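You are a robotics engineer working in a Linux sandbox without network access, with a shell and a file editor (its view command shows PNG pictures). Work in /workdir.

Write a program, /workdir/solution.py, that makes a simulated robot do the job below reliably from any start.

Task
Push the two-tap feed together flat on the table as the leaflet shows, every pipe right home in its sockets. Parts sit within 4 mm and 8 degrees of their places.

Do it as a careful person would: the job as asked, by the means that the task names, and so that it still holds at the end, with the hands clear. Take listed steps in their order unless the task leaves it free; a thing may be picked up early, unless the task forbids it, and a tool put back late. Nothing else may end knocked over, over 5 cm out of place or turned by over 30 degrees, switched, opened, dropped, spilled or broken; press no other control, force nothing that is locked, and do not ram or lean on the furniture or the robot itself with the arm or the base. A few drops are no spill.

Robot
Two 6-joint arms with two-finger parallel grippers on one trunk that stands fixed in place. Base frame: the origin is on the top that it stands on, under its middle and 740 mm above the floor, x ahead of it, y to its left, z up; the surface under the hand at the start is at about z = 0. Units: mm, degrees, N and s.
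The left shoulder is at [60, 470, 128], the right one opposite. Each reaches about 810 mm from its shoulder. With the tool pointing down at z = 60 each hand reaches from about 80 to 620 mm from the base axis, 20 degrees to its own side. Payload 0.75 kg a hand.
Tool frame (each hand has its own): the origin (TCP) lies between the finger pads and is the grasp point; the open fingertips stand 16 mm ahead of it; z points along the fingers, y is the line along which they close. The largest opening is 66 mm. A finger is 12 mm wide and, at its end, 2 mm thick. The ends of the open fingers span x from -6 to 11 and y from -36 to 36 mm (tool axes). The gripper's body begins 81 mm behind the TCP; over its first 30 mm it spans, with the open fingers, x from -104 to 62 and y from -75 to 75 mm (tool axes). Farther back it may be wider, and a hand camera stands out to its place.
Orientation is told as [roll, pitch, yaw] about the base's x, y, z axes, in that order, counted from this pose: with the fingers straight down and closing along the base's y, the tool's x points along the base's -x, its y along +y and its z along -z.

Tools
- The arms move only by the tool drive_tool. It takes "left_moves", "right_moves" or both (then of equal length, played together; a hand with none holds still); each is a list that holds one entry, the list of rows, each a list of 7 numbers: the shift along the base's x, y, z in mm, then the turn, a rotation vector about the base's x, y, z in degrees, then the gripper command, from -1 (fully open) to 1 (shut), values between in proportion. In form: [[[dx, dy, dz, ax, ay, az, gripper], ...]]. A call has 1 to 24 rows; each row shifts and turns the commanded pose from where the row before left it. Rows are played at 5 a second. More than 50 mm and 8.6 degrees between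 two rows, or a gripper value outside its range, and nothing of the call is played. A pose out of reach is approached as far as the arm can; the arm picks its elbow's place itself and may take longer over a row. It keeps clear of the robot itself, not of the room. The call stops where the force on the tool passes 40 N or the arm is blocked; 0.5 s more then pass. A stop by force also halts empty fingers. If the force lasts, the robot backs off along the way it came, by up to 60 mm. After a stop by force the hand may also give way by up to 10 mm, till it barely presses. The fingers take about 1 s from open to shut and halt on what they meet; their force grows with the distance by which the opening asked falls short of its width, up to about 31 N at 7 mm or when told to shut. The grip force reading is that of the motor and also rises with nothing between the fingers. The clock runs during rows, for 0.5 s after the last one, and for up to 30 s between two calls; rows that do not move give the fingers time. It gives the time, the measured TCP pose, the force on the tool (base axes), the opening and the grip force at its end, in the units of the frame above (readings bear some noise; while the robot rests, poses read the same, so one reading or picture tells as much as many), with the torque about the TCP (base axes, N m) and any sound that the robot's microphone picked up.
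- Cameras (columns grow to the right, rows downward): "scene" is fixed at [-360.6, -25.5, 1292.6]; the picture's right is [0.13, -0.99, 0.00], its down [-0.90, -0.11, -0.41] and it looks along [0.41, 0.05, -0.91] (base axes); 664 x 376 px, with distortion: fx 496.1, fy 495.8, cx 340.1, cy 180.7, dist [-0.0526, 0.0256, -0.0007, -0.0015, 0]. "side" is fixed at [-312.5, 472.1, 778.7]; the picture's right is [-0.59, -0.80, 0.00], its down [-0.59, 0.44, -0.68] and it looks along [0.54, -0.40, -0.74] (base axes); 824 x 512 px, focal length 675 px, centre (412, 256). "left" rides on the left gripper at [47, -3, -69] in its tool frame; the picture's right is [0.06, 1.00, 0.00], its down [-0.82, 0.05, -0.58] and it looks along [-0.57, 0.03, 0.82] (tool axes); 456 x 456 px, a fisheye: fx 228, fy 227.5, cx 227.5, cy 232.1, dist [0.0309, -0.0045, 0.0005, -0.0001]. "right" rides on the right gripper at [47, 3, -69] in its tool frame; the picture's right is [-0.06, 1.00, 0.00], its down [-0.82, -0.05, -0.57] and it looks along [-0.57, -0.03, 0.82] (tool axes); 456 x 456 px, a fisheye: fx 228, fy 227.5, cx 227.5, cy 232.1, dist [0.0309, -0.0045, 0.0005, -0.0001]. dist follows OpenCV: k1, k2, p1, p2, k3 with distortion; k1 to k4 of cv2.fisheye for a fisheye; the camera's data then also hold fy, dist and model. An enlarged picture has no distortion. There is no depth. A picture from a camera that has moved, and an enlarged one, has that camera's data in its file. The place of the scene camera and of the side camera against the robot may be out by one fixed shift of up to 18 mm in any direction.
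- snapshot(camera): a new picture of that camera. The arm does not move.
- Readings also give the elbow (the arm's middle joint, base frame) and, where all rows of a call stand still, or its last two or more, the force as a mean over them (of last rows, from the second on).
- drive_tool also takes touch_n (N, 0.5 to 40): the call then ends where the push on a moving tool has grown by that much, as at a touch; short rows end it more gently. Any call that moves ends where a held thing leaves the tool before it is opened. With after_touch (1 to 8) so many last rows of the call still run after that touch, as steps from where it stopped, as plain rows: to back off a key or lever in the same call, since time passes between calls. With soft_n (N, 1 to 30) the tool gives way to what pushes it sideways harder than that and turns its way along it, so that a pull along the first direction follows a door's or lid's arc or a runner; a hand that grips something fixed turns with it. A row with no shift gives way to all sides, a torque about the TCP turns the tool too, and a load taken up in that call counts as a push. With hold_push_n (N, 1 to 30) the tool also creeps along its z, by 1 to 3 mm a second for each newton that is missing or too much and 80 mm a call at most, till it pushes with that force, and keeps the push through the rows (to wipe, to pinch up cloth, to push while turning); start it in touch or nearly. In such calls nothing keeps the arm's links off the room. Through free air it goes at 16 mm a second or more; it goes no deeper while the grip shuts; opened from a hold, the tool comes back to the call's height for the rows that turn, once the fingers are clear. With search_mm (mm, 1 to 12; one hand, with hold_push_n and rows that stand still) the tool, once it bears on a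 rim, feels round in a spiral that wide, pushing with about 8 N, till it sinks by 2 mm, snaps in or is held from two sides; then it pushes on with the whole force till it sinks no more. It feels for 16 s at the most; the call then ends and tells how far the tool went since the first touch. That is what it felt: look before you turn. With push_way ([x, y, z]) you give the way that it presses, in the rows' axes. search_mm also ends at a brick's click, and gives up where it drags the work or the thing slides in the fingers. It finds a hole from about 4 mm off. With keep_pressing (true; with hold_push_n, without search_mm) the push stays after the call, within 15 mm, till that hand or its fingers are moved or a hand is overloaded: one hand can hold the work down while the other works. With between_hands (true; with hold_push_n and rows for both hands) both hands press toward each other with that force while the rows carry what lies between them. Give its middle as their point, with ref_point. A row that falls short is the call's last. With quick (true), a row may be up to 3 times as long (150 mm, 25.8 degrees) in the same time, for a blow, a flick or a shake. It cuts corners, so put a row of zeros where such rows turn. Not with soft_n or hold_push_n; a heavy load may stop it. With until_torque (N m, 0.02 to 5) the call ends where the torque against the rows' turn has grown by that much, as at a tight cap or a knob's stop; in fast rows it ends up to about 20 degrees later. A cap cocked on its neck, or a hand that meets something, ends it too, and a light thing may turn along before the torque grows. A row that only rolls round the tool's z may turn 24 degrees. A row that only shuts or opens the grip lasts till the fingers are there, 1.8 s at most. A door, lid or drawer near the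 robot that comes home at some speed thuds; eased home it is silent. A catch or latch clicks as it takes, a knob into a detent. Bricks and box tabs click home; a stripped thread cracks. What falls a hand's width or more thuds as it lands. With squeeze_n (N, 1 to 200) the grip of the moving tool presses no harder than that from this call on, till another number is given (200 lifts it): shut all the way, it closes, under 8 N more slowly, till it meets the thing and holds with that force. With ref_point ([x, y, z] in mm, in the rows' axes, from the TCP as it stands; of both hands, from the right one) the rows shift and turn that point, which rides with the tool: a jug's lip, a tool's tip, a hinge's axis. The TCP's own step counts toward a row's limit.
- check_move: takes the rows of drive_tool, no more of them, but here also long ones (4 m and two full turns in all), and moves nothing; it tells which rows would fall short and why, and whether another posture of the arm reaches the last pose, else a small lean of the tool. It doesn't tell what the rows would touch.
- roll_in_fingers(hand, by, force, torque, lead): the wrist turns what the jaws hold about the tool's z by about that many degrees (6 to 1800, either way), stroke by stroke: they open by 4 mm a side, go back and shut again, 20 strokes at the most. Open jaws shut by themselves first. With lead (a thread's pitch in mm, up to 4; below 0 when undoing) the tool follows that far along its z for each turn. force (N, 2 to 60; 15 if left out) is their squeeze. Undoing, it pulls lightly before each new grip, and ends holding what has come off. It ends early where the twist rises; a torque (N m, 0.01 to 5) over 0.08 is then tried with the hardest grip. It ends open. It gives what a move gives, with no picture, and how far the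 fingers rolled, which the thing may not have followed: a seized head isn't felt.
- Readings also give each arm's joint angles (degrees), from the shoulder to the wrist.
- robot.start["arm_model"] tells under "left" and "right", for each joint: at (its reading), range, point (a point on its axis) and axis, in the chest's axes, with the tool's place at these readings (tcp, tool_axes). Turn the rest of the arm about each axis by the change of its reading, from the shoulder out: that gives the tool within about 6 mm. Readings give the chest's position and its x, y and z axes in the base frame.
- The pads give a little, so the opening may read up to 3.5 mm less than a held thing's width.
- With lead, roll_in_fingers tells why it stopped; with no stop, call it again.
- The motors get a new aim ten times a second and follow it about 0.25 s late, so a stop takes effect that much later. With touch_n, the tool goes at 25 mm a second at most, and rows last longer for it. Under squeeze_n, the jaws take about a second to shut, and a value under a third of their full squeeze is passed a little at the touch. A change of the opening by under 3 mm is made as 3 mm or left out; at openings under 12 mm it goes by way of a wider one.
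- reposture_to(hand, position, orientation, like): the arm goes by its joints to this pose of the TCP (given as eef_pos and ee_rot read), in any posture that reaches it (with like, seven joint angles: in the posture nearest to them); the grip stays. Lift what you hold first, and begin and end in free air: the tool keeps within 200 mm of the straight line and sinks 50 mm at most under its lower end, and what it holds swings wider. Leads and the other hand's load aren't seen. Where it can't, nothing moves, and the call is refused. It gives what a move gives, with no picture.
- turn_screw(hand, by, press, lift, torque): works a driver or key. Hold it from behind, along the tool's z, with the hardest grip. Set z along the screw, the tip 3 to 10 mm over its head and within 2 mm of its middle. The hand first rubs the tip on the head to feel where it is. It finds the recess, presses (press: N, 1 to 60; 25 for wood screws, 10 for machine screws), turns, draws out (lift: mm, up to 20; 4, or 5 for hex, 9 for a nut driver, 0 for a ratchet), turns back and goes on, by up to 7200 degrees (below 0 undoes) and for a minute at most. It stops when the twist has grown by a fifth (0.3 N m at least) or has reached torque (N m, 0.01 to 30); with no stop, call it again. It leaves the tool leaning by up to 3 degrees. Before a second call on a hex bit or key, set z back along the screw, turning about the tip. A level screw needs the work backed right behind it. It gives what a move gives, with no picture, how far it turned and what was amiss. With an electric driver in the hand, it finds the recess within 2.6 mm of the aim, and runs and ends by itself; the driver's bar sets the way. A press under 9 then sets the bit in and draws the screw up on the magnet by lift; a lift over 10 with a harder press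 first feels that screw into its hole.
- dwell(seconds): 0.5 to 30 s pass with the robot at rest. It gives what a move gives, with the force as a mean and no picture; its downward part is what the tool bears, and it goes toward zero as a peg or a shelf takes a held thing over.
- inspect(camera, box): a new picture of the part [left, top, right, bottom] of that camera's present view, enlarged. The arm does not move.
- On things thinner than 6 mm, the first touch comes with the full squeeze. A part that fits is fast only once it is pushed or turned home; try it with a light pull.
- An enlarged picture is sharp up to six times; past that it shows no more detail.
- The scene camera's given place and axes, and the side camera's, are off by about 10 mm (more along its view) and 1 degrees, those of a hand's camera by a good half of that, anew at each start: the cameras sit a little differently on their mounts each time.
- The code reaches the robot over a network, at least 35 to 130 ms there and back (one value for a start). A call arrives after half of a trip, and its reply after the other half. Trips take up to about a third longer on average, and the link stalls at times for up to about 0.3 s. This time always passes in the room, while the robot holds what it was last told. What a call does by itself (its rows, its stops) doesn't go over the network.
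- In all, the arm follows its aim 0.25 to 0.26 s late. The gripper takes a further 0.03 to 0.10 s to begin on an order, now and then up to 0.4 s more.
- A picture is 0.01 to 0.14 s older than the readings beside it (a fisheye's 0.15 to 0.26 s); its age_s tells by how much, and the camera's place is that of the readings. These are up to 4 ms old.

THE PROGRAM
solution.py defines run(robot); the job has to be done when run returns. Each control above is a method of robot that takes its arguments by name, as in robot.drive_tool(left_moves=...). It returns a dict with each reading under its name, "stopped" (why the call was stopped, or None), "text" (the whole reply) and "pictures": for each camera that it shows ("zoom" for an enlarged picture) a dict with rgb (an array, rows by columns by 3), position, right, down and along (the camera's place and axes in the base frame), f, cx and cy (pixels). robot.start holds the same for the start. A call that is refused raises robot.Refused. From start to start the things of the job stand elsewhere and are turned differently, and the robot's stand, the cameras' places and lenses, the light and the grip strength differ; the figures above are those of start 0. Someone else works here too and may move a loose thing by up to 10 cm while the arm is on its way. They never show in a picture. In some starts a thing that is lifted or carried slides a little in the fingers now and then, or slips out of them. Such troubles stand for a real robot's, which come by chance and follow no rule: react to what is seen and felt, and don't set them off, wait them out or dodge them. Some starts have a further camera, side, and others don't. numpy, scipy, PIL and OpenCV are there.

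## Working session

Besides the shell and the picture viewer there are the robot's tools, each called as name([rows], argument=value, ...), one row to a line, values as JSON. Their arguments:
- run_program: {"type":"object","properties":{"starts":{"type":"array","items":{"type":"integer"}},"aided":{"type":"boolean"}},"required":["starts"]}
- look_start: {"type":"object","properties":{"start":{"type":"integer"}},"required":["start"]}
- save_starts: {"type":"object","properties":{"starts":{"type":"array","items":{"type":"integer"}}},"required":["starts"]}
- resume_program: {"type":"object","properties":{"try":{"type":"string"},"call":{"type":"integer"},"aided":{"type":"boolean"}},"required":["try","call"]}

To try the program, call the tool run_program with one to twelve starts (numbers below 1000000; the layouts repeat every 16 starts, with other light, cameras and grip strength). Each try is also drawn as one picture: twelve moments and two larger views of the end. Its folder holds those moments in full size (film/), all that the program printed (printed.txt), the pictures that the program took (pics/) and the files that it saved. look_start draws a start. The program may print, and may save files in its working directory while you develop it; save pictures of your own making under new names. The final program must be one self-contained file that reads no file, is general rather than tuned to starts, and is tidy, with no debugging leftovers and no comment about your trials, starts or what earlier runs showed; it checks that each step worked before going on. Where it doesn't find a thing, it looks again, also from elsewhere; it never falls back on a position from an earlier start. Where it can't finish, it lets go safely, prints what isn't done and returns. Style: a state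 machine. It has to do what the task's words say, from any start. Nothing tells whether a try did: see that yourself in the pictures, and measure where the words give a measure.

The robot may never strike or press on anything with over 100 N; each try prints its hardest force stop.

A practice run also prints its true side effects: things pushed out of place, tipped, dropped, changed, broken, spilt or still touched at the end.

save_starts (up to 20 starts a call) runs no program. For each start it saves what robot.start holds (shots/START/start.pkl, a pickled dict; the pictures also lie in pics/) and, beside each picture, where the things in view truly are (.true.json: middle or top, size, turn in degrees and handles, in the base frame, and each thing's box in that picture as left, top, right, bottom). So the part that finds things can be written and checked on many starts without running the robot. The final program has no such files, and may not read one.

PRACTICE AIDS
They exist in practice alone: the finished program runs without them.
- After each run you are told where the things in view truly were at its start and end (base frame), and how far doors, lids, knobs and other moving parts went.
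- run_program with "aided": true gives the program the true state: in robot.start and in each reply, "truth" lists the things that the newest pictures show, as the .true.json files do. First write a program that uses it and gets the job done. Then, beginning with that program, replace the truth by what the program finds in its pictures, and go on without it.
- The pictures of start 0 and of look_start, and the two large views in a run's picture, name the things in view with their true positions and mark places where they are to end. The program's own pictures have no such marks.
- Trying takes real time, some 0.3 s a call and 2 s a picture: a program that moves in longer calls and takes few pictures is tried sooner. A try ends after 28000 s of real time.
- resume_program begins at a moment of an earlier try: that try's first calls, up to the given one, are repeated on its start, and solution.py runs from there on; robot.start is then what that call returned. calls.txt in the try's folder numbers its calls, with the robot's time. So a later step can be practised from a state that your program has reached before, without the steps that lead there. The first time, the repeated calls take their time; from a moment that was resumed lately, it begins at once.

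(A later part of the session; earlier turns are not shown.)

run_program(starts=[30,2002,4101,4106], aided=true)

```text
start 30: the program ran to its end; ended at 2238 s after 1274 calls; force stops 0; side effects: none; picture: runs/032_start30/film.png
truly, at the start (base frame, mm): feed tee middle [205.0, 27.0, 16.0], turned -131.0 degrees; long pipe middle [265.0, 132.0, 13.0], turned -97.0 degrees; feed elbow middle [189.0, -92.0, 16.0], turned -75.0 degrees; short pipe middle [246.0, -250.0, 13.0], turned -94.0 degrees; brass-ended socket middle [241.0, -174.0, 16.0], turned -55.0 degrees; long pipe middle [211.0, 198.0, 13.0], turned -92.0 degrees; feed elbow middle [236.0, 335.0, 16.0], turned 127.0 degrees; short pipe middle [243.0, -352.0, 13.0], turned -101.0 degrees; brass-ended socket middle [154.0, -242.0, 16.0], turned -101.0 degrees; short pipe middle [49.0, -222.0, 13.0], turned -123.0 degrees; two-tap feed leaflet middle [515.0, -95.0, 133.0], turned -85.0 degrees; folding rule middle [538.0, 420.0, 17.0], turned -78.0 degrees
truly, at the end (base frame, mm): feed tee middle [180.0, 3.0, 16.0], turned -90.0 degrees; long pipe middle [165.0, -68.0, 15.0], turned 0.0 degrees; feed elbow middle [321.0, -88.0, 16.0], turned -74.0 degrees; short pipe middle [246.0, -250.0, 13.0], turned -94.0 degrees; brass-ended socket middle [241.0, -174.0, 16.0], turned -55.0 degrees; long pipe middle [204.0, 122.0, 15.0], turned 169.0 degrees; feed elbow middle [230.0, 181.0, 16.0], turned -10.0 degrees; short pipe middle [243.0, -352.0, 13.0], turned -101.0 degrees; brass-ended socket middle [154.0, -242.0, 16.0], turned -101.0 degrees; short pipe middle [49.0, -222.0, 13.0], turned -123.0 degrees; folding rule middle [538.0, 420.0, 17.0], turned -78.0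 degrees; two-tap feed leaflet middle [515.0, -95.0, 133.0], turned -85.0 degrees; duct tape middle [538.0, -550.0, 24.0], turned -90.0 degrees
Setback: the joint of the left elbow is not clearly seen
CHAOS drop elbow call 295
Setback: a move was cut short: the elbow has left the left hand
Setback: a elbow was not found
...
Setback: a long pipe was not found
Not done: the left long pipe is not fitted; the left elbow is not fitted; the right elbow is not fitted; the left short pipe is not fitted; the right short pipe is not fitted; the left socket is not fitted; the right socket is not fitted; the branch pipe is no
END 1413s calls 1270 setbacks 31 nudges 0 known 8 tee [162.8   0.3] -89.8  rlp 2.3(2.3,0.2,0.1)
TRUE tee-frame max 411.6 best-fit max 281.8 z (16.0, 13.0) | lp(-51.0,39.5) lp(3.0,0.5) el(-57.5,81.0) el(-29.5,172.0) sp(389.0,134.5) sp(89.0,-62.5) sp(355.0,24.1) so(313.0,165.0) so(109.0,78.0)

start 2002: the program ran to its end; ended at 1271 s after 749 calls; force stops 0; side effects: none; picture: runs/032_start2002/film.png
truly, at the start (base frame, mm): feed tee middle [109.0, 107.0, 16.0], turned 10.0 degrees; long pipe middle [243.0, 225.0, 13.0], turned -101.0 degrees; feed elbow middle [84.0, 199.0, 16.0], turned -171.0 degrees; short pipe middle [251.0, -153.0, 13.0], turned -98.0 degrees; brass-ended socket middle [153.0, -162.0, 16.0], turned -63.0 degrees; long pipe middle [271.0, 318.0, 13.0], turned -125.0 degrees; feed elbow middle [295.0, 121.0, 16.0], turned -144.0 degrees; short pipe middle [355.0, -244.0, 13.0], turned -117.0 degrees; brass-ended socket middle [91.0, -305.0, 16.0], turned -63.0 degrees; short pipe middle [42.0, -102.0, 13.0], turned -120.0 degrees; two-tap feed leaflet middle [524.0, -83.0, 133.0], turned -95.0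 degrees; folding rule middle [538.0, 470.0, 17.0], turned -78.0 degrees
truly, at the end (base frame, mm): feed tee middle [166.0, -7.0, 16.0], turned -86.0 degrees; long pipe middle [154.0, -77.0, 16.0], turned 3.0 degrees; feed elbow middle [128.0, 112.0, 16.0], turned -177.0 degrees; short pipe middle [89.0, 126.0, 16.0], turned -87.0 degrees; brass-ended socket middle [54.0, 124.0, 16.0], turned 93.0 degrees; long pipe middle [146.0, 60.0, 16.0], turned 4.0 degrees; feed elbow middle [141.0, -131.0, 16.0], turned -177.0 degrees; short pipe middle [104.0, -148.0, 16.0], turned -87.0 degrees; brass-ended socket middle [69.0, -150.0, 16.0], turned 94.0 degrees; short pipe middle [206.0, -4.0, 16.0], turned -174.0 degrees; folding rule middle [538.0, 470.0, 17.0], turned -78.0 degrees; duct tape middle [538.0, -500.0, 24.0], turned -90.0 degrees; two-tap feed leaflet middle [524.0, -83.0, 133.0], turned -95.0 degrees
Setback: a move was cut short: right hand out of reach, approached as far as the arm can
CHAOS drop long pipe call 162
Setback: a move was cut short: the long pipe has left the left hand
Setback: a long pipe was not found
...
Setback: a move was cut short: the elbow has left the left hand
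The feed is together.
END 1174s calls 745 setbacks 6 nudges 0 known 10 tee [150.2  -9.3] -86.6  le 0.5(-0.5,0.3,-0.5) re 1.5(1.5,-1.5,-0.5) ls -0.4(-1.6,0.7,-0.8) rs -0.1(1.3,-1.3,-0.1) bp 0.8(0.3,0.8,-0.3)
TRUE tee-frame max 3.2 best-fit max 2.0 z (16.0, 16.0) | lp(-0.2,0.2) lp(1.0,-1.4) el(-0.9,1.4) el(1.5,-2.6) sp(-2.0,1.0) sp(0.3,-3.2) sp(-0.2,1.2) so(-2.5,1.4) so(-0.1,-2.7)

start 4101: the program ran to its end; ended at 1865 s after 1077 calls; force stops 3, the hardest at 52 N; side effects: none; picture: runs/032_start4101/film.png
truly, at the start (base frame, mm): feed tee middle [280.0, -262.0, 16.0], turned -104.0 degrees; long pipe middle [115.0, -279.0, 13.0], turned 83.0 degrees; feed elbow middle [231.0, -140.0, 16.0], turned -119.0 degrees; short pipe middle [167.0, 46.0, 13.0], turned 122.0 degrees; brass-ended socket middle [160.0, 117.0, 16.0], turned 86.0 degrees; long pipe middle [-8.0, -291.0, 13.0], turned 91.0 degrees; feed elbow middle [80.0, -195.0, 16.0], turned 146.0 degrees; short pipe middle [-39.0, 224.0, 13.0], turned 100.0 degrees; brass-ended socket middle [180.0, 225.0, 16.0], turned 121.0 degrees; short pipe middle [306.0, 141.0, 13.0], turned 23.0 degrees
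truly, at the end (base frame, mm): feed tee middle [202.0, 1.0, 16.0], turned -91.0 degrees; long pipe middle [187.0, 69.0, 15.0], turned 179.0 degrees; feed elbow middle [272.0, -201.0, 16.0], turned -146.0 degrees; short pipe middle [100.0, 241.0, 13.0], turned 123.0 degrees; brass-ended socket middle [286.0, 224.0, 17.0], turned 131.0 degrees; long pipe middle [0.0, -325.0, 13.0], turned -127.0 degrees; feed elbow middle [82.0, -191.0, 16.0], turned 151.0 degrees; short pipe middle [-39.0, 224.0, 13.0], turned 100.0 degrees; brass-ended socket middle [180.0, 225.0, 16.0], turned 121.0 degrees; short pipe middle [306.0, 141.0, 13.0], turned 23.0 degrees
CHAOS drop tee call 79
Setback: a move was cut short: the tee has left the right hand
Setback: a move was cut short: stopped in row 18 (left hand): the force on the tool passed its limit at 40 N (the readings are from after the stop); the commanded pose is now the measured one
CHAOS drop tee call 163
...
Setback: a long pipe was not found
Not done: the right long pipe is not fitted; the left elbow is not fitted; the right elbow is not fitted; the left short pipe is not fitted; the right short pipe is not fitted; the left socket is not fitted; the right socket is not fitted; the branch pipe is n
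END 1154s calls 1073 setbacks 31 nudges 0 known 9 tee [188.3  -0.2] -90.6  llp 0.3(-0.3,-0.0,0.0)
TRUE tee-frame max 396.2 best-fit max 336.8 z (17.0, 13.0) | lp(0.3,-0.7) lp(261.5,-180.8) el(321.2,104.5) el(73.6,-85.6) sp(-102.2,-37.7) sp(-354.8,-176.4) sp(-141.8,62.6) so(-88.4,184.1) so(-359.6,78.1)

start 4106: the program ran to its end; ended at 1467 s after 875 calls; force stops 0; side effects: none; picture: runs/032_start4106/film.png
truly, at the start (base frame, mm): feed tee middle [328.0, 19.0, 16.0], turned -178.0 degrees; long pipe middle [298.0, 251.0, 13.0], turned -113.0 degrees; feed elbow middle [238.0, 151.0, 16.0], turned -45.0 degrees; short pipe middle [265.0, -148.0, 13.0], turned -77.0 degrees; brass-ended socket middle [121.0, -33.0, 16.0], turned -110.0 degrees; long pipe middle [168.0, 341.0, 13.0], turned -90.0 degrees; feed elbow middle [62.0, 140.0, 16.0], turned 16.0 degrees; short pipe middle [174.0, -137.0, 13.0], turned -89.0 degrees; brass-ended socket middle [167.0, -224.0, 16.0], turned -80.0 degrees; short pipe middle [50.0, -170.0, 13.0], turned -179.0 degrees; two-tap feed leaflet middle [515.0, 164.0, 133.0], turned -84.0 degrees; folding rule middle [538.0, 520.0, 17.0], turned -78.0 degrees; duct tape middle [538.0, -450.0, 24.0], turned -90.0 degrees
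truly, at the end (base frame, mm): feed tee middle [186.0, 12.0, 16.0], turned -91.0 degrees; long pipe middle [169.0, -56.0, 16.0], turned 178.0 degrees; feed elbow middle [151.0, -108.0, 16.0], turned 87.0 degrees; short pipe middle [121.0, 151.0, 16.0], turned -92.0 degrees; brass-ended socket middle [86.0, 152.0, 16.0], turned 89.0 degrees; long pipe middle [172.0, 81.0, 16.0], turned 179.0 degrees; feed elbow middle [158.0, 134.0, 16.0], turned 178.0 degrees; short pipe middle [112.0, -122.0, 16.0], turned -92.0 degrees; brass-ended socket middle [76.0, -121.0, 16.0], turned 88.0 degrees; short pipe middle [226.0, 11.0, 16.0], turned 179.0 degrees; two-tap feed leaflet middle [515.0, 164.0, 133.0], turned -84.0 degrees; duct tape middle [538.0, -450.0, 24.0], turned -90.0 degrees; folding rule middle [538.0, 520.0, 17.0], turned -78.0 degrees
CHAOS move tee [ -3.  40. -22.] call 82
Setback: the tee is not where it was
CHAOS drop long pipe call 135
Setback: a move was cut short: the long pipe has left the left hand
...
Setback: the elbow is not where it was
The feed is together.
END 1311s calls 871 setbacks 7 nudges 2 known 10 tee [170.5   6.6] -92.0  le 0.6(-0.6,0.1,-0.6) re 1.2(1.2,-1.0,-0.8) ls -0.3(-1.9,0.4,-0.8) rs 1.2(0.1,-2.2,-0.8) bp 1.0(-0.0,1.0,0.2)
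TRUE tee-frame max 3.8 best-fit max 1.5 z (16.0, 16.0) | lp(-0.7,0.3) lp(0.3,-0.3) el(-1.0,0.9) el(0.1,-1.9) sp(-1.8,1.1) sp(-0.7,-3.2) sp(0.3,1.1) so(-2.2,1.6) so(-1.1,-3.7)
```

```bash
cd /workdir; grep -v "^     move" runs/032_start30/log.txt | cut -c1-200 | sed -n 20,150p
```

```text
   look 55 r seen 74/0.77 err [-0.2 -2.8 -0. ] known 10
   look 62 r seen 48/0.70 err [-0.3 -3.   1.9] known 10
   look 67 r seen 79/0.84 err [-0.2 -2.3  0. ] known 10
[67] DECIDE tee elbow right  (90s) 
[67] CARRY tee tee left  (90s) 
   look 71 l seen 114/0.73 err [-0.8 -1.5  0. ] known 10
   look 78 l seen 86/0.77 err [-2.5 -1.6  1. ] known 10
   look 83 l seen 119/0.76 err [-1.6 -1.7  0. ] known 10
[83] DECIDE tee tee left  (107s) 
[83] CLEAR left long pipe long pipe left  (107s) 
[83] CARRY left long pipe long pipe left  (107s) 
   look 85 l seen 64/0.56 err [-2.1  0.2  0. ] known 10
   look 91 l seen 75/0.90 err [-2.3 -0.6  0.6] known 10
   look 96 l seen 73/0.64 err [-0.9 -1.2  0. ] known 10
[96] DECIDE left long pipe long pipe left  (120s) tee [150.7  -0.3] -90.6 
[96] FETCH left long pipe long pipe left  (120s) 
   look 98 l seen 107/0.96 err [-2.2 -1.1 -0. ] known 10
   look 106 l seen 69/0.82 depth -43.0 off [-1.8  0.  62.2] turn [ 1.5 -0.   1.7] z 16.0 par 47/0.43 known 10
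[106] HOLD left long pipe long pipe left  (131s) 
   look 108 r seen 0/0.00 depth -43.7 off [-2.8  0.  62.1] turn [ 1.5 -0.   1.6] z 16.0 par 121/0.89 known 10
   look 114 l+r seen 71/0.85 depth -42.8 off [-2.9  0.4 63.3] turn [1.2 0.  1.5] z 15.7 par 140/0.65 known 10
[116] LINE_UP left long pipe long pipe left  (143s) 
   look 118 l+r seen 48/0.57 depth -8.8 off [ 2.9 -0.   1.5] turn [-0.9  0.   0.1] z 16.4 par 139/0.84 known 10
   look 121 l+r seen 62/0.73 depth -3.3 off [ 0.   0.  -0.7] turn [ 0.   0.  -0.1] z 16.7 par 149/0.88 known 10
[121] ENTER left long pipe long pipe left  (147s) 
   look 126 l+r seen 67/0.86 depth -0.7 off [ 0.6 -0.  -3.6] turn [ 1.1 -0.   0.2] z 16.2 par 147/0.88 known 10
   look 129 l+r seen 45/0.58 depth -0.5 off [0.5 0.  2.5] turn [-0.3  0.   0.1] z 16.1 par 147/0.88 known 10
   look 132 l+r seen 50/0.63 depth -1.0 off [ 0.6 -0.   0.2] turn [-0.2  0.  -0. ] z 16.0 par 144/0.85 known 10
[132] BACK_OFF left long pipe long pipe left  (166s) 
   look 136 l+r seen 60/0.71 depth -5.9 off [-0.2  0.  -0.1] turn [-0.7  0.  -0. ] z 16.9 par 144/0.86 known 10
[136] LINE_UP left long pipe long pipe left  (170s) 
   look 138 l+r seen 61/0.72 depth -5.8 off [-0.3  0.  -0.2] turn [-0.9  0.  -0.1] z 17.2 par 143/0.86 known 10
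   look 142 l+r seen 58/0.68 depth -1.4 off [ 2.4 -0.   1.7] turn [-0.5  0.  -0.2] z 17.3 par 148/0.88 known 10
   look 145 l+r seen 62/0.73 depth -2.0 off [ 0.3 -0.   1.2] turn [-0.5  0.  -0.4] z 17.7 par 146/0.87 known 10
[145] ENTER left long pipe long pipe left  (179s) 
   look 150 l+r seen 56/0.66 depth -1.3 off [ 0.  -0.  -5.5] turn [ 1.3 -0.   0.2] z 16.7 par 129/0.79 known 10
   look 153 l+r seen 56/0.67 depth -1.4 off [ 0.1 -0.  -3.3] turn [-0.   0.   0.2] z 16.9 par 144/0.87 known 10
   look 156 l+r seen 54/0.64 depth -1.1 off [ 0.7 -0.   0.6] turn [-0.1  0.   0.3] z 16.5 par 142/0.85 known 10
[156] BACK_OFF left long pipe long pipe left  (197s) 
   look 160 l+r seen 60/0.71 depth -6.1 off [ 1.5 -0.  -0.2] turn [-0.6  0.  -0.4] z 17.6 par 143/0.86 known 10
[160] LINE_UP left long pipe long pipe left  (202s) 
   look 162 l+r seen 59/0.70 depth -6.0 off [ 1.3 -0.  -0.5] turn [-0.7  0.  -0.4] z 17.8 par 144/0.86 known 10
   look 165 l+r seen 56/0.67 depth -3.7 off [ 0.9 -0.  -1.1] turn [-0.2  0.  -0.1] z 18.1 par 146/0.88 known 10
[165] ENTER left long pipe long pipe left  (206s) 
   look 170 l+r seen 45/0.73 depth 7.7 off [ 0.7 -0.   2.3] turn [-0.4  0.   0.3] z 18.6 par 151/0.88 known 10
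[170] SLIDE_ON left long pipe long pipe left  (214s) 
[172] PUSH left long pipe long pipe left  (218s) 
   look 176 l+r seen 38/0.79 depth 26.4 off [ 0.3 -0.  -2.9] turn [ 0.5 -0.   0. ] z 17.6 par 149/0.80 known 10
   look 180 l+r seen 32/0.67 depth 26.5 off [ 0.6 -0.  -3.3] turn [ 1. -0.  0.] z 16.9 par 160/0.86 known 10
   look 184 l+r seen 34/0.71 depth 26.7 off [ 0.2 -0.  -2.7] turn [ 0.7 -0.  -0.3] z 16.7 par 158/0.84 known 10
[184] RELEASE left long pipe long pipe left  (231s) 
   look 189 l+r seen 86/0.75 err [-2.8 -2.4  1.2] known 10
[189] DECIDE left long pipe long pipe left  (236s) tee [156.3  -3.6] -90.2  llp 0.2(-0.2,-0.3,0.3)
[189] FETCH right long pipe long pipe right  (236s) 
   look 193 r seen 75/0.67 err [-1.2 -1.3 -0. ] known 10
   look 201 r seen 68/0.78 depth -47.9 off [ 5.5  0.  65.5] turn [ 1.  -0.  -1.9] z 16.0 par 20/0.20 known 10
[201] HOLD right long pipe long pipe right  (256s) 
   look 203 l seen 0/0.00 depth -47.7 off [ 5.1  0.  65.6] turn [ 1.  -0.  -1.9] z 16.0 par 106/0.86 known 10
   look 209 r+l seen 69/0.78 depth -46.9 off [ 3.4  0.5 65.6] turn [ 1.7 -0.  -2.2] z 16.7 par 99/0.47 known 10
[211] LINE_UP right long pipe long pipe right  (269s) 
   look 213 r+l seen 74/0.67 depth -10.9 off [0.6 0.  0.9] turn [ 1.  0. -0.] z 17.0 par 93/0.71 known 10
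   look 217 r+l seen 80/0.71 depth -2.6 off [1.6 0.  2.4] turn [ 0.3 -0.  -0.1] z 16.7 par 110/0.77 known 10
   look 221 r+l seen 92/0.83 depth -6.4 off [-0.9 -0.  -2.4] turn [-0.5 -0.  -0. ] z 16.9 par 98/0.74 known 10
   look 225 r+l seen 84/0.75 depth -4.0 off [3.3 0.  0.2] turn [ 0.1 -0.  -0.3] z 17.1 par 111/0.81 known 10
   look 228 r+l seen 85/0.77 depth -3.9 off [-0.2 -0.  -0.2] turn [0.  0.  0.2] z 17.1 par 104/0.74 known 10
[228] ENTER right long pipe long pipe right  (289s) 
   look 233 r+l seen 75/0.83 depth 6.8 off [ 0.3 -0.  -0.3] turn [ 0.4 -0.  -0.3] z 16.9 par 113/0.71 known 10
[233] SLIDE_ON right long pipe long pipe right  (300s) 
[235] PUSH right long pipe long pipe right  (305s) 
   look 239 r+l seen 59/0.82 depth 26.8 off [ 0.2 -0.  -1.5] turn [-0.2 -0.  -0.4] z 16.7 par 138/0.74 known 10
   look 243 r+l seen 58/0.81 depth 27.1 off [ 0.2 -0.  -2.7] turn [-0.7 -0.  -0.5] z 16.3 par 145/0.78 known 10
[243] RELEASE right long pipe long pipe right  (316s) 
   look 248 l+r seen 95/0.72 err [-1.5 -3.1  0.7] known 10
[248] DECIDE right long pipe long pipe right  (320s) tee [158.3  -3.4] -89.3  llp 2.0(-2.0,-0.5,0.5) rlp 1.7(1.7,0.3,0.2)
[248] FETCH left elbow elbow left  (320s) 
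   look 251 l seen 60/0.86 err [-3.1  0.4 -0. ] known 10
   look 258 l seen 27/0.79 depth -39.4 off [-0.4 -1.2 60.9] turn [ 1.2  0.  -0.6] z 15.8 par 76/0.99 known 10
[258] HOLD left elbow elbow left  (336s) 
   look 260 r seen 0/0.00 depth -40.6 off [-1.6 -1.4 60.2] turn [ 1.4  0.  -0.6] z 15.9 par 15/0.60 known 10
   look 266 l+r seen 24/0.80 depth -39.3 off [-0.6 -1.1 60.8] turn [ 1.   0.  -0.9] z 16.3 par 77/0.97 known 10
   look 270 l+r seen 25/0.83 depth -39.9 off [-1.2 -0.9 57.4] turn [-0.   0.  -1.3] z 19.8 par 74/0.94 known 10
[272] LINE_UP left elbow elbow left  (358s) 
   look 274 l+r seen 17/0.57 depth -11.9 off [1.7 0.  0.5] turn [-0.  -0.   0.2] z 19.7 par 66/0.86 known 10
   look 277 l+r seen 19/0.63 depth -3.5 off [ 1.   0.  -0.7] turn [0.2 0.  0.1] z 20.0 par 55/0.73 known 10
[277] ENTER left elbow elbow left  (364s) 
   look 281 l+r seen 9/0.47 depth 3.9 off [ 1.6  0.1 -1.8] turn [-0.4 -0.   0.1] z 19.8 par 54/0.93 known 10
[281] SLIDE_ON left elbow elbow left  (374s) 
[284] PUSH left elbow elbow left  (393s) 
   look 288 l+r seen 0/0.00 depth 27.3 off [-0.5  0.  -3.9] turn [-1.1 -0.   0.6] z 21.0 par 32/0.94 known 10
   look 290 l+r seen 1/0.08 depth 27.1 off [-0.4 -0.  -4.1] turn [-1.  -0.   0.5] z 21.6 par 37/0.80 known 10
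Setback: the joint of the left elbow is not clearly seen
[290] RECOVER left elbow elbow left  (401s) 
[294] LAY_DOWN left elbow elbow left  (414s) 
CHAOS drop elbow call 295
Setback: a move was cut short: the elbow has left the left hand
[296] RECOVER left elbow elbow left  (420s) 
[298] DECIDE left elbow elbow left  (421s) tee [161.8  -2.6] -89.0  llp 2.0(-2.0,2.1,-0.4) rlp 5.4(5.4,1.6,-0.3)
[298] SEARCH left elbow elbow left  (421s) 
   look 300 l known 8
   look 302 l known 8
   look 304 l known 8
   look 306 l known 8
   look 308 l known 8
   look 310 l known 8
   look 312 l known 8
   look 314 l known 8
   look 316 l known 8
   look 321 r known 8
   look 323 r known 8
   look 326 r known 8
   look 329 l known 8
Setback: a elbow was not found
[329] RECOVER left elbow elbow left  (464s) 
[331] DECIDE left elbow elbow left  (465s) tee [162.9  -0.5] -89.9  rlp 3.6(3.6,-0.2,-0.2)
[331] SEARCH left elbow elbow left  (465s) 
   look 333 l known 8
   look 335 l known 8
   look 337 l known 8
   look 339 l known 8
   look 341 l known 8
   look 343 l known 8
   look 347 l known 8
   look 349 l known 8
   look 355 r known 8
   look 357 r known 8
   look 359 r known 8
   look 362 l known 8
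   look 366 r known 8
   look 371 l known 8
Setback: a long pipe was not found
[371] RECOVER left elbow elbow left  (523s) 
```

View /workdir/runs/032_start30/film.png

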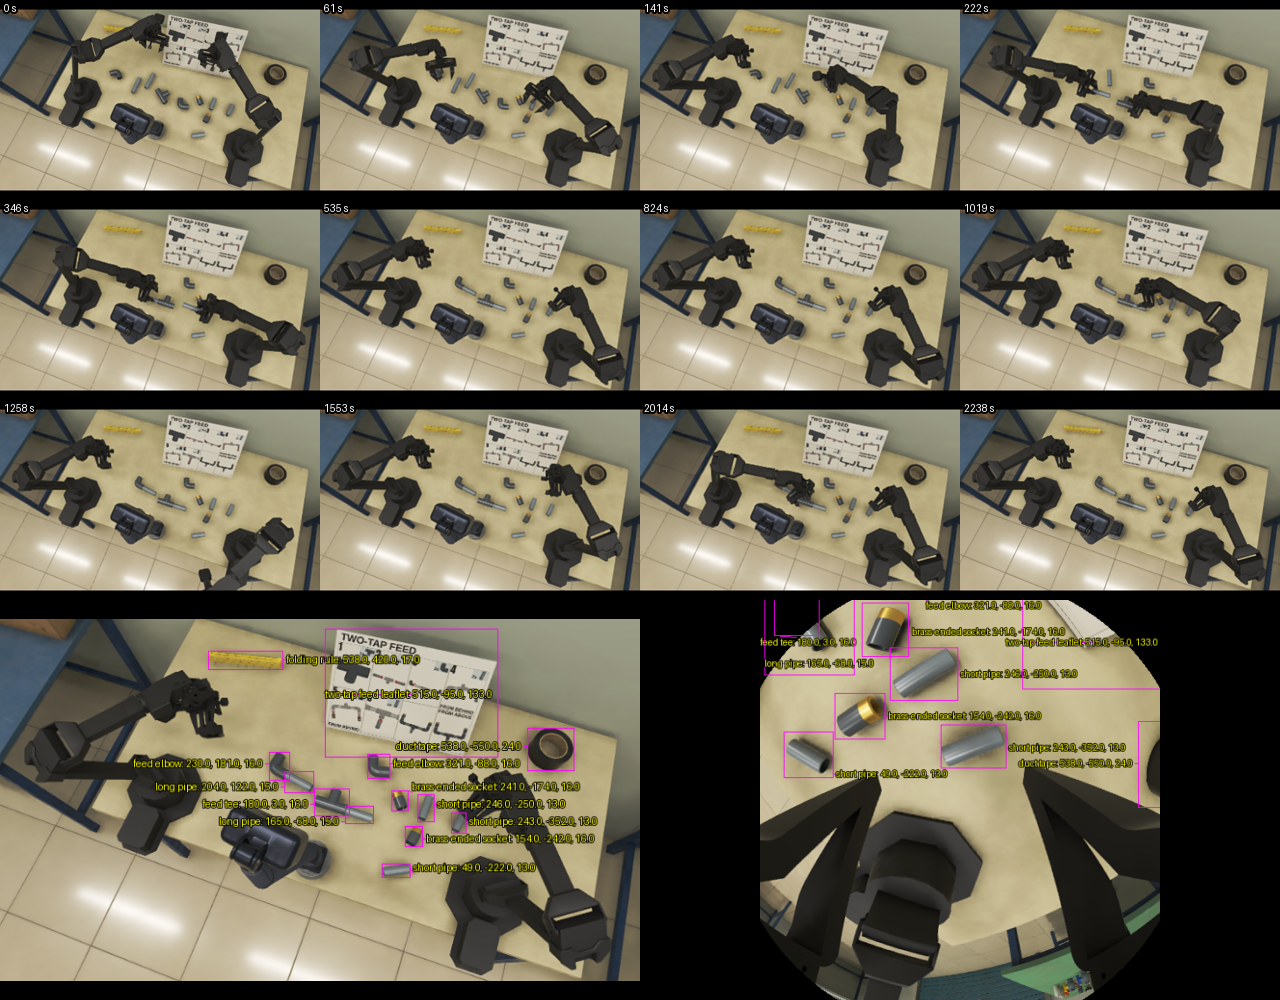

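```bash
cd /workdir && grep -v "^     move" runs/032_start4101/log.txt | cut -c1-220 | sed -n 14,125p; ls runs/032_start30/ov | sed -n 55,75p | tr '\n' ' '; cat src/mont.py
```

```text
   look 48 r known 10
   look 50 l known 10
   look 52 r known 10
[52] DECIDE     (72s) 
[52] CLEAR tee tee right  (74s) 
[52] CARRY tee short pipe left  (74s) 
   look 56 l seen 54/0.61 err [ 0.6 -0.5 -0. ] known 10
   look 62 l seen 65/1.00 err [ 0.1 -0.6  0.9] known 10
   look 67 l seen 56/0.64 err [-0.4  0.   0. ] known 10
[67] DECIDE tee short pipe left  (90s) 
[67] CARRY tee tee right  (90s) 
   look 73 r seen 121/0.76 err [ 1.9 -1.2 -0. ] known 10
CHAOS drop tee call 79
Setback: a move was cut short: the tee has left the right hand
[80] RECOVER tee tee right  (106s) 
[82] DECIDE tee tee right  (107s) 
[82] SEARCH tee tee right  (107s) 
   look 84 r known 9
   look 86 r known 9
   look 88 r known 9
   look 90 r known 9
   look 95 l known 9
   look 97 l known 9
   look 99 l known 9
   look 101 l known 9
   look 104 r known 9
   look 106 r known 9
   look 108 r known 9
   look 110 r known 9
   look 112 r known 9
Setback: a move was cut short: stopped in row 18 (left hand): the force on the tool passed its limit at 40 N (the readings are from after the stop); the commanded pose is now the measured one
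[115] RECOVER tee tee right  (146s) 
[117] DECIDE tee tee right  (147s) 
[117] SEARCH tee tee right  (147s) 
   look 122 r known 9
   look 124 r known 9
   look 127 l known 9
   look 129 l known 9
   look 131 l known 9
   look 134 r known 9
   look 137 l known 9
   look 139 l known 9
   look 142 r known 9
   look 144 r known 9
   look 147 l known 9
   look 150 l known 9
   look 152 l seen 132/0.82 err [ 1.9 -1.2 -0. ] known 10
[152] DECIDE tee tee right  (185s) 
[152] CARRY tee tee right  (185s) 
   look 157 r seen 103/0.81 err [ 2.  -1.3 -0. ] known 10
CHAOS drop tee call 163
Setback: a move was cut short: the tee has left the right hand
[164] RECOVER tee tee right  (200s) 
[165] DECIDE tee tee right  (200s) 
[165] SEARCH tee tee right  (200s) 
   look 168 l known 9
   look 169 l known 9
   look 171 l known 9
   look 173 l known 9
   look 175 l known 9
   look 177 l known 9
   look 179 l known 9
   look 182 r known 9
   look 184 r seen 122/0.90 err [ 3.7 -0.9  0. ] known 10
[184] DECIDE tee tee right  (219s) 
[184] CARRY tee tee right  (219s) 
   look 187 r seen 95/0.65 err [ 3.7 -0.3  0. ] known 10
   look 195 r seen 81/0.73 err [ 3.4 -1.2  1.9] known 10
   look 200 r seen 119/0.75 err [ 3.1 -1.4  0. ] known 10
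[200] DECIDE tee tee right  (237s) 
[200] CLEAR left long pipe long pipe   (237s) 
[200] CARRY left long pipe socket left  (237s) 
   look 206 l seen 84/0.94 err [ 2.3 -0.3  0. ] known 10
CHAOS drop socket call 210
Setback: a move was cut short: the socket has left the left hand
[211] RECOVER left long pipe socket left  (254s) 
[213] DECIDE left long pipe socket left  (255s) tee [190.4   0.7] -89.1 
[213] SEARCH left long pipe socket left  (255s) 
   look 215 l known 9
   look 217 l known 9
   look 219 l known 9
   look 221 l seen 76/0.87 err [ 2.1  0.6 -1. ] known 10
[221] DECIDE left long pipe socket left  (261s) tee [189.9   0.7] -89.6 
CHAOS move long pipe [ 28.  87. -53.] call 221
[221] RELAY left long pipe long pipe   (261s) 
[221] CARRY left long pipe long pipe right  (261s) 
   look 225 r known 9
Setback: the long pipe is not where it was
[225] RECOVER left long pipe long pipe right  (266s) 
[227] DECIDE left long pipe long pipe right  (267s) tee [189.8   0.7] -89.6 
[227] SEARCH left long pipe long pipe right  (267s) 
   look 229 r known 9
   look 231 r known 9
   look 233 r known 9
   look 235 r seen 112/0.98 err [ 2.8 -1.2 -0. ] known 10
[235] DECIDE left long pipe long pipe right  (273s) tee [190.    0.8] -89.7 
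CHAOS move long pipe [ 74.  59. -11.] call 235
[235] RELAY left long pipe long pipe   (273s) 
[235] CARRY left long pipe long pipe right  (273s) 
   look 238 r known 9
Setback: the long pipe is not where it was
[238] RECOVER left long pipe long pipe right  (277s) 
[240] DECIDE left long pipe long pipe right  (278s) tee [190.    0.9] -89.7 
[240] SEARCH left long pipe long pipe right  (278s) 
   look 242 r known 9
   look 244 r known 9
   look 246 r known 9
   look 248 r known 9
   look 250 r known 9
   look 252 r seen 105/0.92 err [ 3.8 -1.3  0. ] known 10
[252] DECIDE left long pipe long pipe right  (287s) tee [190.2   1. ] -89.9 
[252] RELAY left long pipe long pipe   (287s) 
0163_left.jpg 0164_right.jpg 0168_left.jpg 0169_right.jpg 0174_left.jpg 0175_right.jpg 0178_left.jpg 0179_right.jpg 0182_left.jpg 0183_right.jpg 0187_left.jpg 0188_right.jpg 0192_right.jpg 0200_right.jpg 0202_left.jpg 0207_right.jpg 0208_left.jpg 0211_right.jpg 0212_left.jpg 0215_right.jpg 0216_left.jpg import sys,cv2,numpy as np
def mont(ims,cols,out,scale=1.0):
    ims=[cv2.resize(i,None,fx=scale,fy=scale,interpolation=cv2.INTER_CUBIC if scale>1 else cv2.INTER_AREA) for i in ims]
    H=max(i.shape[0] for i in ims); W=max(i.shape[1] for i in ims)
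    rows=(len(ims)+cols-1)//cols
    m=np.zeros((rows*H,cols*W,3),np.uint8)
    for k,i in enumerate(ims): m[k//cols*H:k//cols*H+i.shape[0],k%cols*W:k%cols*W+i.shape[1]]=i
    cv2.imwrite(out,m)
if __name__=='__main__':
    out,cols,scale=sys.argv[1:4]
    mont([cv2.imread(f) for f in sys.argv[4:]],int(cols),out,float(scale))
```

View /workdir/runs/032_start4101/film.png

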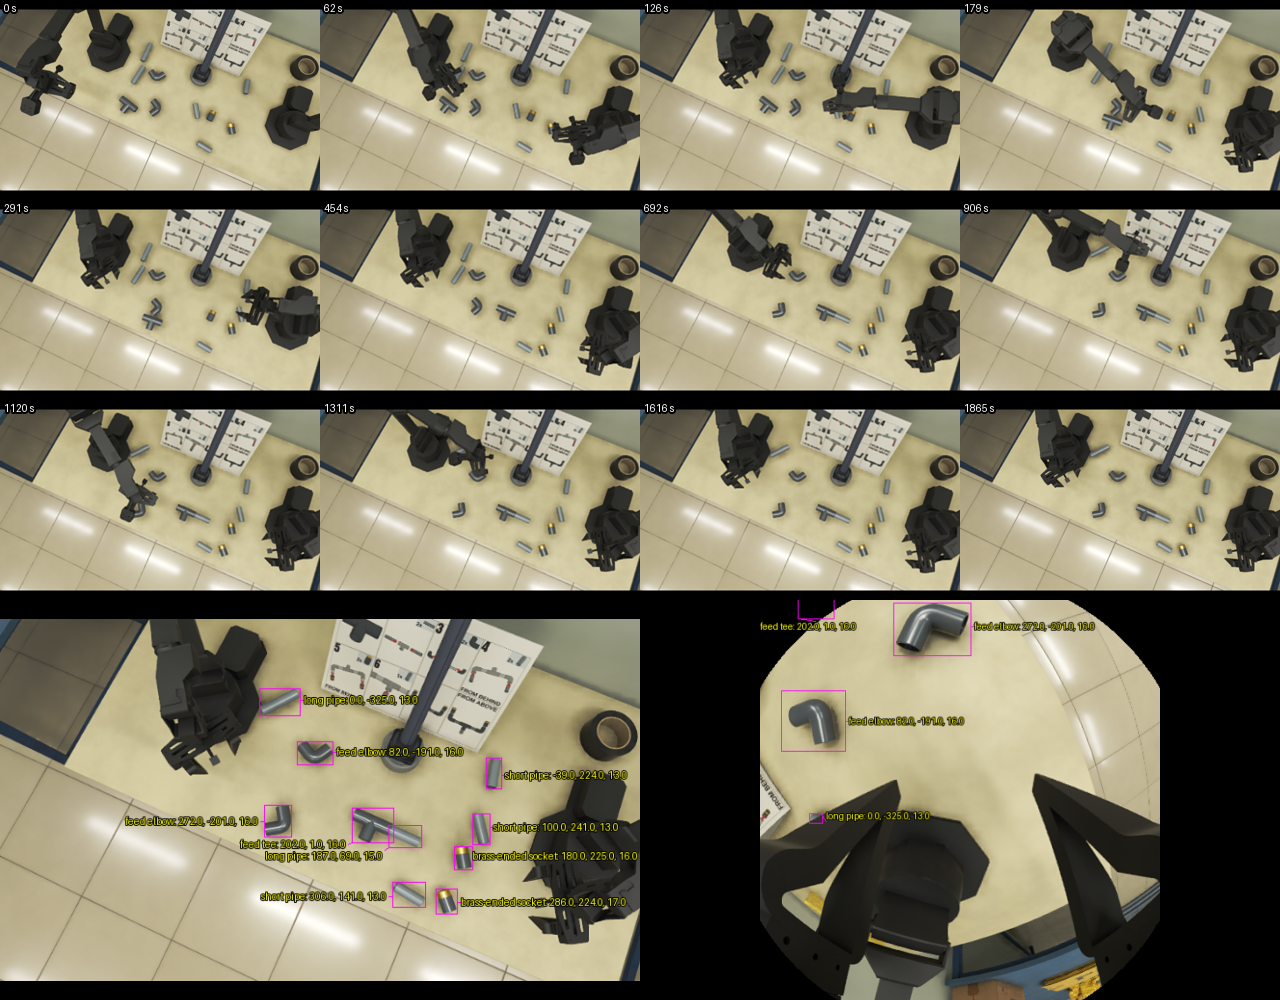

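```bash
cd /workdir && grep -v "^     move" runs/032_start4101/log.txt | cut -c1-180 | sed -n 126,400p | grep -v "^   look" | head -80; grep -n "move 11[0-9]" runs/032_start4101/log.txt; sed -n 108,120p runs/032_start4101/calls.txt | cut -c1-300
```

```text
[252] CARRY left long pipe long pipe right  (287s) 
[267] DECIDE left long pipe long pipe right  (304s) tee [190.2   1. ] -90.0 
[267] FETCH left long pipe long pipe left  (304s) 
[279] HOLD left long pipe long pipe left  (321s) 
[289] LINE_UP left long pipe long pipe left  (335s) 
[295] ENTER left long pipe long pipe left  (341s) 
[299] SLIDE_ON left long pipe long pipe left  (348s) 
[302] PUSH left long pipe long pipe left  (354s) 
[314] RELEASE left long pipe long pipe left  (368s) 
[319] DECIDE left long pipe long pipe left  (373s) tee [188.6   0. ] -90.4  llp 1.3(-1.3,0.1,0.0)
[319] SEARCH left long pipe long pipe left  (373s) 
[322] DECIDE left long pipe long pipe left  (377s) tee [188.7   0. ] -90.5  llp 1.3(-1.3,0.1,-0.0)
[322] CLEAR right long pipe long pipe right  (377s) 
[322] CARRY right long pipe elbow right  (377s) 
[338] DECIDE right long pipe elbow right  (395s) tee [188.9   0.6] -90.6  llp 0.9(-0.9,-0.1,0.1)
[338] FETCH right long pipe long pipe right  (395s) 
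CHAOS drop long pipe call 344
Setback: a move was cut short: the long pipe has left the right hand
[345] RECOVER right long pipe long pipe right  (404s) 
[347] DECIDE right long pipe long pipe right  (405s) tee [188.9   0.6] -90.6  llp 0.9(-0.9,-0.1,0.1)
[347] SEARCH right long pipe long pipe right  (405s) 
Setback: a long pipe was not found
[376] RECOVER right long pipe long pipe right  (437s) 
[378] DECIDE right long pipe long pipe right  (438s) tee [188.3   0.1] -90.5  llp 1.0(-1.0,0.0,-0.0)
[378] SEARCH right long pipe long pipe right  (438s) 
Setback: a long pipe was not found
[409] RECOVER right long pipe long pipe right  (473s) 
[410] DECIDE right long pipe long pipe right  (473s) tee [188.2  -0.2] -90.6  llp 0.1(-0.1,0.1,-0.1)
[410] SEARCH right long pipe long pipe right  (473s) 
Setback: a long pipe was not found
[448] RECOVER right long pipe long pipe right  (525s) 
[448] DECIDE right long pipe long pipe right  (525s) tee [188.2   0.1] -90.4  llp 0.4(-0.4,-0.1,0.1)
[448] SEARCH right long pipe long pipe right  (525s) 
Setback: a long pipe was not found
[480] RECOVER right long pipe long pipe right  (556s) 
[480] DECIDE right long pipe long pipe right  (556s) tee [188.3   0.1] -90.6  llp 0.3(-0.3,0.1,-0.1)
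[480] SEARCH right long pipe long pipe right  (556s) 
Setback: a move was cut short: stopped in row 7 (left hand): the force on the tool passed its limit at 52 N (the readings are from after the stop); the commanded pose is now the me
[511] RECOVER right long pipe long pipe right  (591s) 
[511] DECIDE right long pipe long pipe right  (591s) tee [188.4  -0.1] -90.5  llp 0.8(-0.8,0.3,-0.4)
[511] SEARCH right long pipe long pipe right  (591s) 
Setback: a long pipe was not found
[539] RECOVER right long pipe long pipe right  (618s) 
[539] DECIDE right long pipe long pipe right  (618s) tee [188.5  -0.3] -90.3  llp -0.1(0.1,0.1,-0.1)
[539] SEARCH right long pipe long pipe right  (618s) 
Setback: a long pipe was not found
[570] RECOVER right long pipe long pipe right  (646s) 
[570] DECIDE right long pipe long pipe right  (646s) tee [188.5   0.3] -90.3  llp 0.5(-0.5,0.2,-0.1)
[570] SEARCH right long pipe long pipe right  (646s) 
Setback: a long pipe was not found
[602] RECOVER right long pipe long pipe right  (678s) 
[602] DECIDE right long pipe long pipe right  (678s) tee [188.2   0.4] -90.5  llp 0.3(-0.3,-0.1,0.1)
[602] SEARCH right long pipe long pipe right  (678s) 
Setback: a move was cut short: stopped in row 2 (left hand): the force on the tool passed its limit at 42 N (the readings are from after the stop); the commanded pose is now the me
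[628] RECOVER right long pipe long pipe right  (709s) 
[628] DECIDE right long pipe long pipe right  (709s) tee [188.4   0.3] -90.4  llp -0.0(0.0,0.1,-0.1)
[628] SEARCH right long pipe long pipe right  (709s) 
Setback: a long pipe was not found
[658] RECOVER right long pipe long pipe right  (740s) 
[658] DECIDE right long pipe long pipe right  (740s) tee [188.2   0.3] -90.5  llp -0.0(0.0,0.2,-0.2)
[658] SEARCH right long pipe long pipe right  (740s) 
Setback: a long pipe was not found
[692] RECOVER right long pipe long pipe right  (777s) 
[692] DECIDE right long pipe long pipe right  (777s) tee [188.5   0.2] -90.4  llp 0.1(-0.1,0.1,-0.1)
[692] SEARCH right long pipe long pipe right  (777s) 
Setback: a long pipe was not found
[724] RECOVER right long pipe long pipe right  (808s) 
[724] DECIDE right long pipe long pipe right  (808s) tee [188.6   0.3] -90.6  llp -0.1(0.1,-0.3,0.3)
[724] SEARCH right long pipe long pipe right  (808s) 
Setback: a long pipe was not found
[754] RECOVER right long pipe long pipe right  (837s) 
[754] DECIDE right long pipe long pipe right  (837s) tee [187.8  -0. ] -90.6  llp -0.1(0.1,-0.0,0.1)
[754] SEARCH right long pipe long pipe right  (837s) 
94:     move 111 r n=1 miss [-3.4  0.3 -1.3 -0.3  0.5  0.3] F [0.4 1.  0.3]
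96:     move 113 r n=1 miss [-0.6  6.3 -1.7  1.4 -0.1  0.7] F [0.6 0.4 1.2]
108 225.4 s snapshot
109 227.4 s drive_tool
110 227.4 s snapshot
111 230.2 s drive_tool
112 230.3 s snapshot
113 233.3 s drive_tool
114 242.0 s drive_tool
115 246.0 s drive_tool
116 246.8 s drive_tool
117 247.8 s drive_tool
118 253.3 s drive_tool
119 258.6 s drive_tool
120 259.8 s drive_tool
```

```bash
cd /workdir && ls runs/032_start30/ov | awk -F_ '$1>=279 && $1<=303' | tr '\n' ' '; python src/mont.py tmp/m.png 3 0.6 runs/032_start30/ov/0279_left.jpg runs/032_start30/ov/0286_left.jpg runs/032_start30/ov/0288_left.jpg runs/032_start30/ov/0280_right.jpg runs/032_start30/ov/0287_right.jpg runs/032_start30/ov/0289_right.jpg
```

```text
0279_left.jpg 0280_right.jpg 0286_left.jpg 0287_right.jpg 0288_left.jpg 0289_right.jpg 0299_left.jpg 0301_left.jpg 0303_left.jpg 
```

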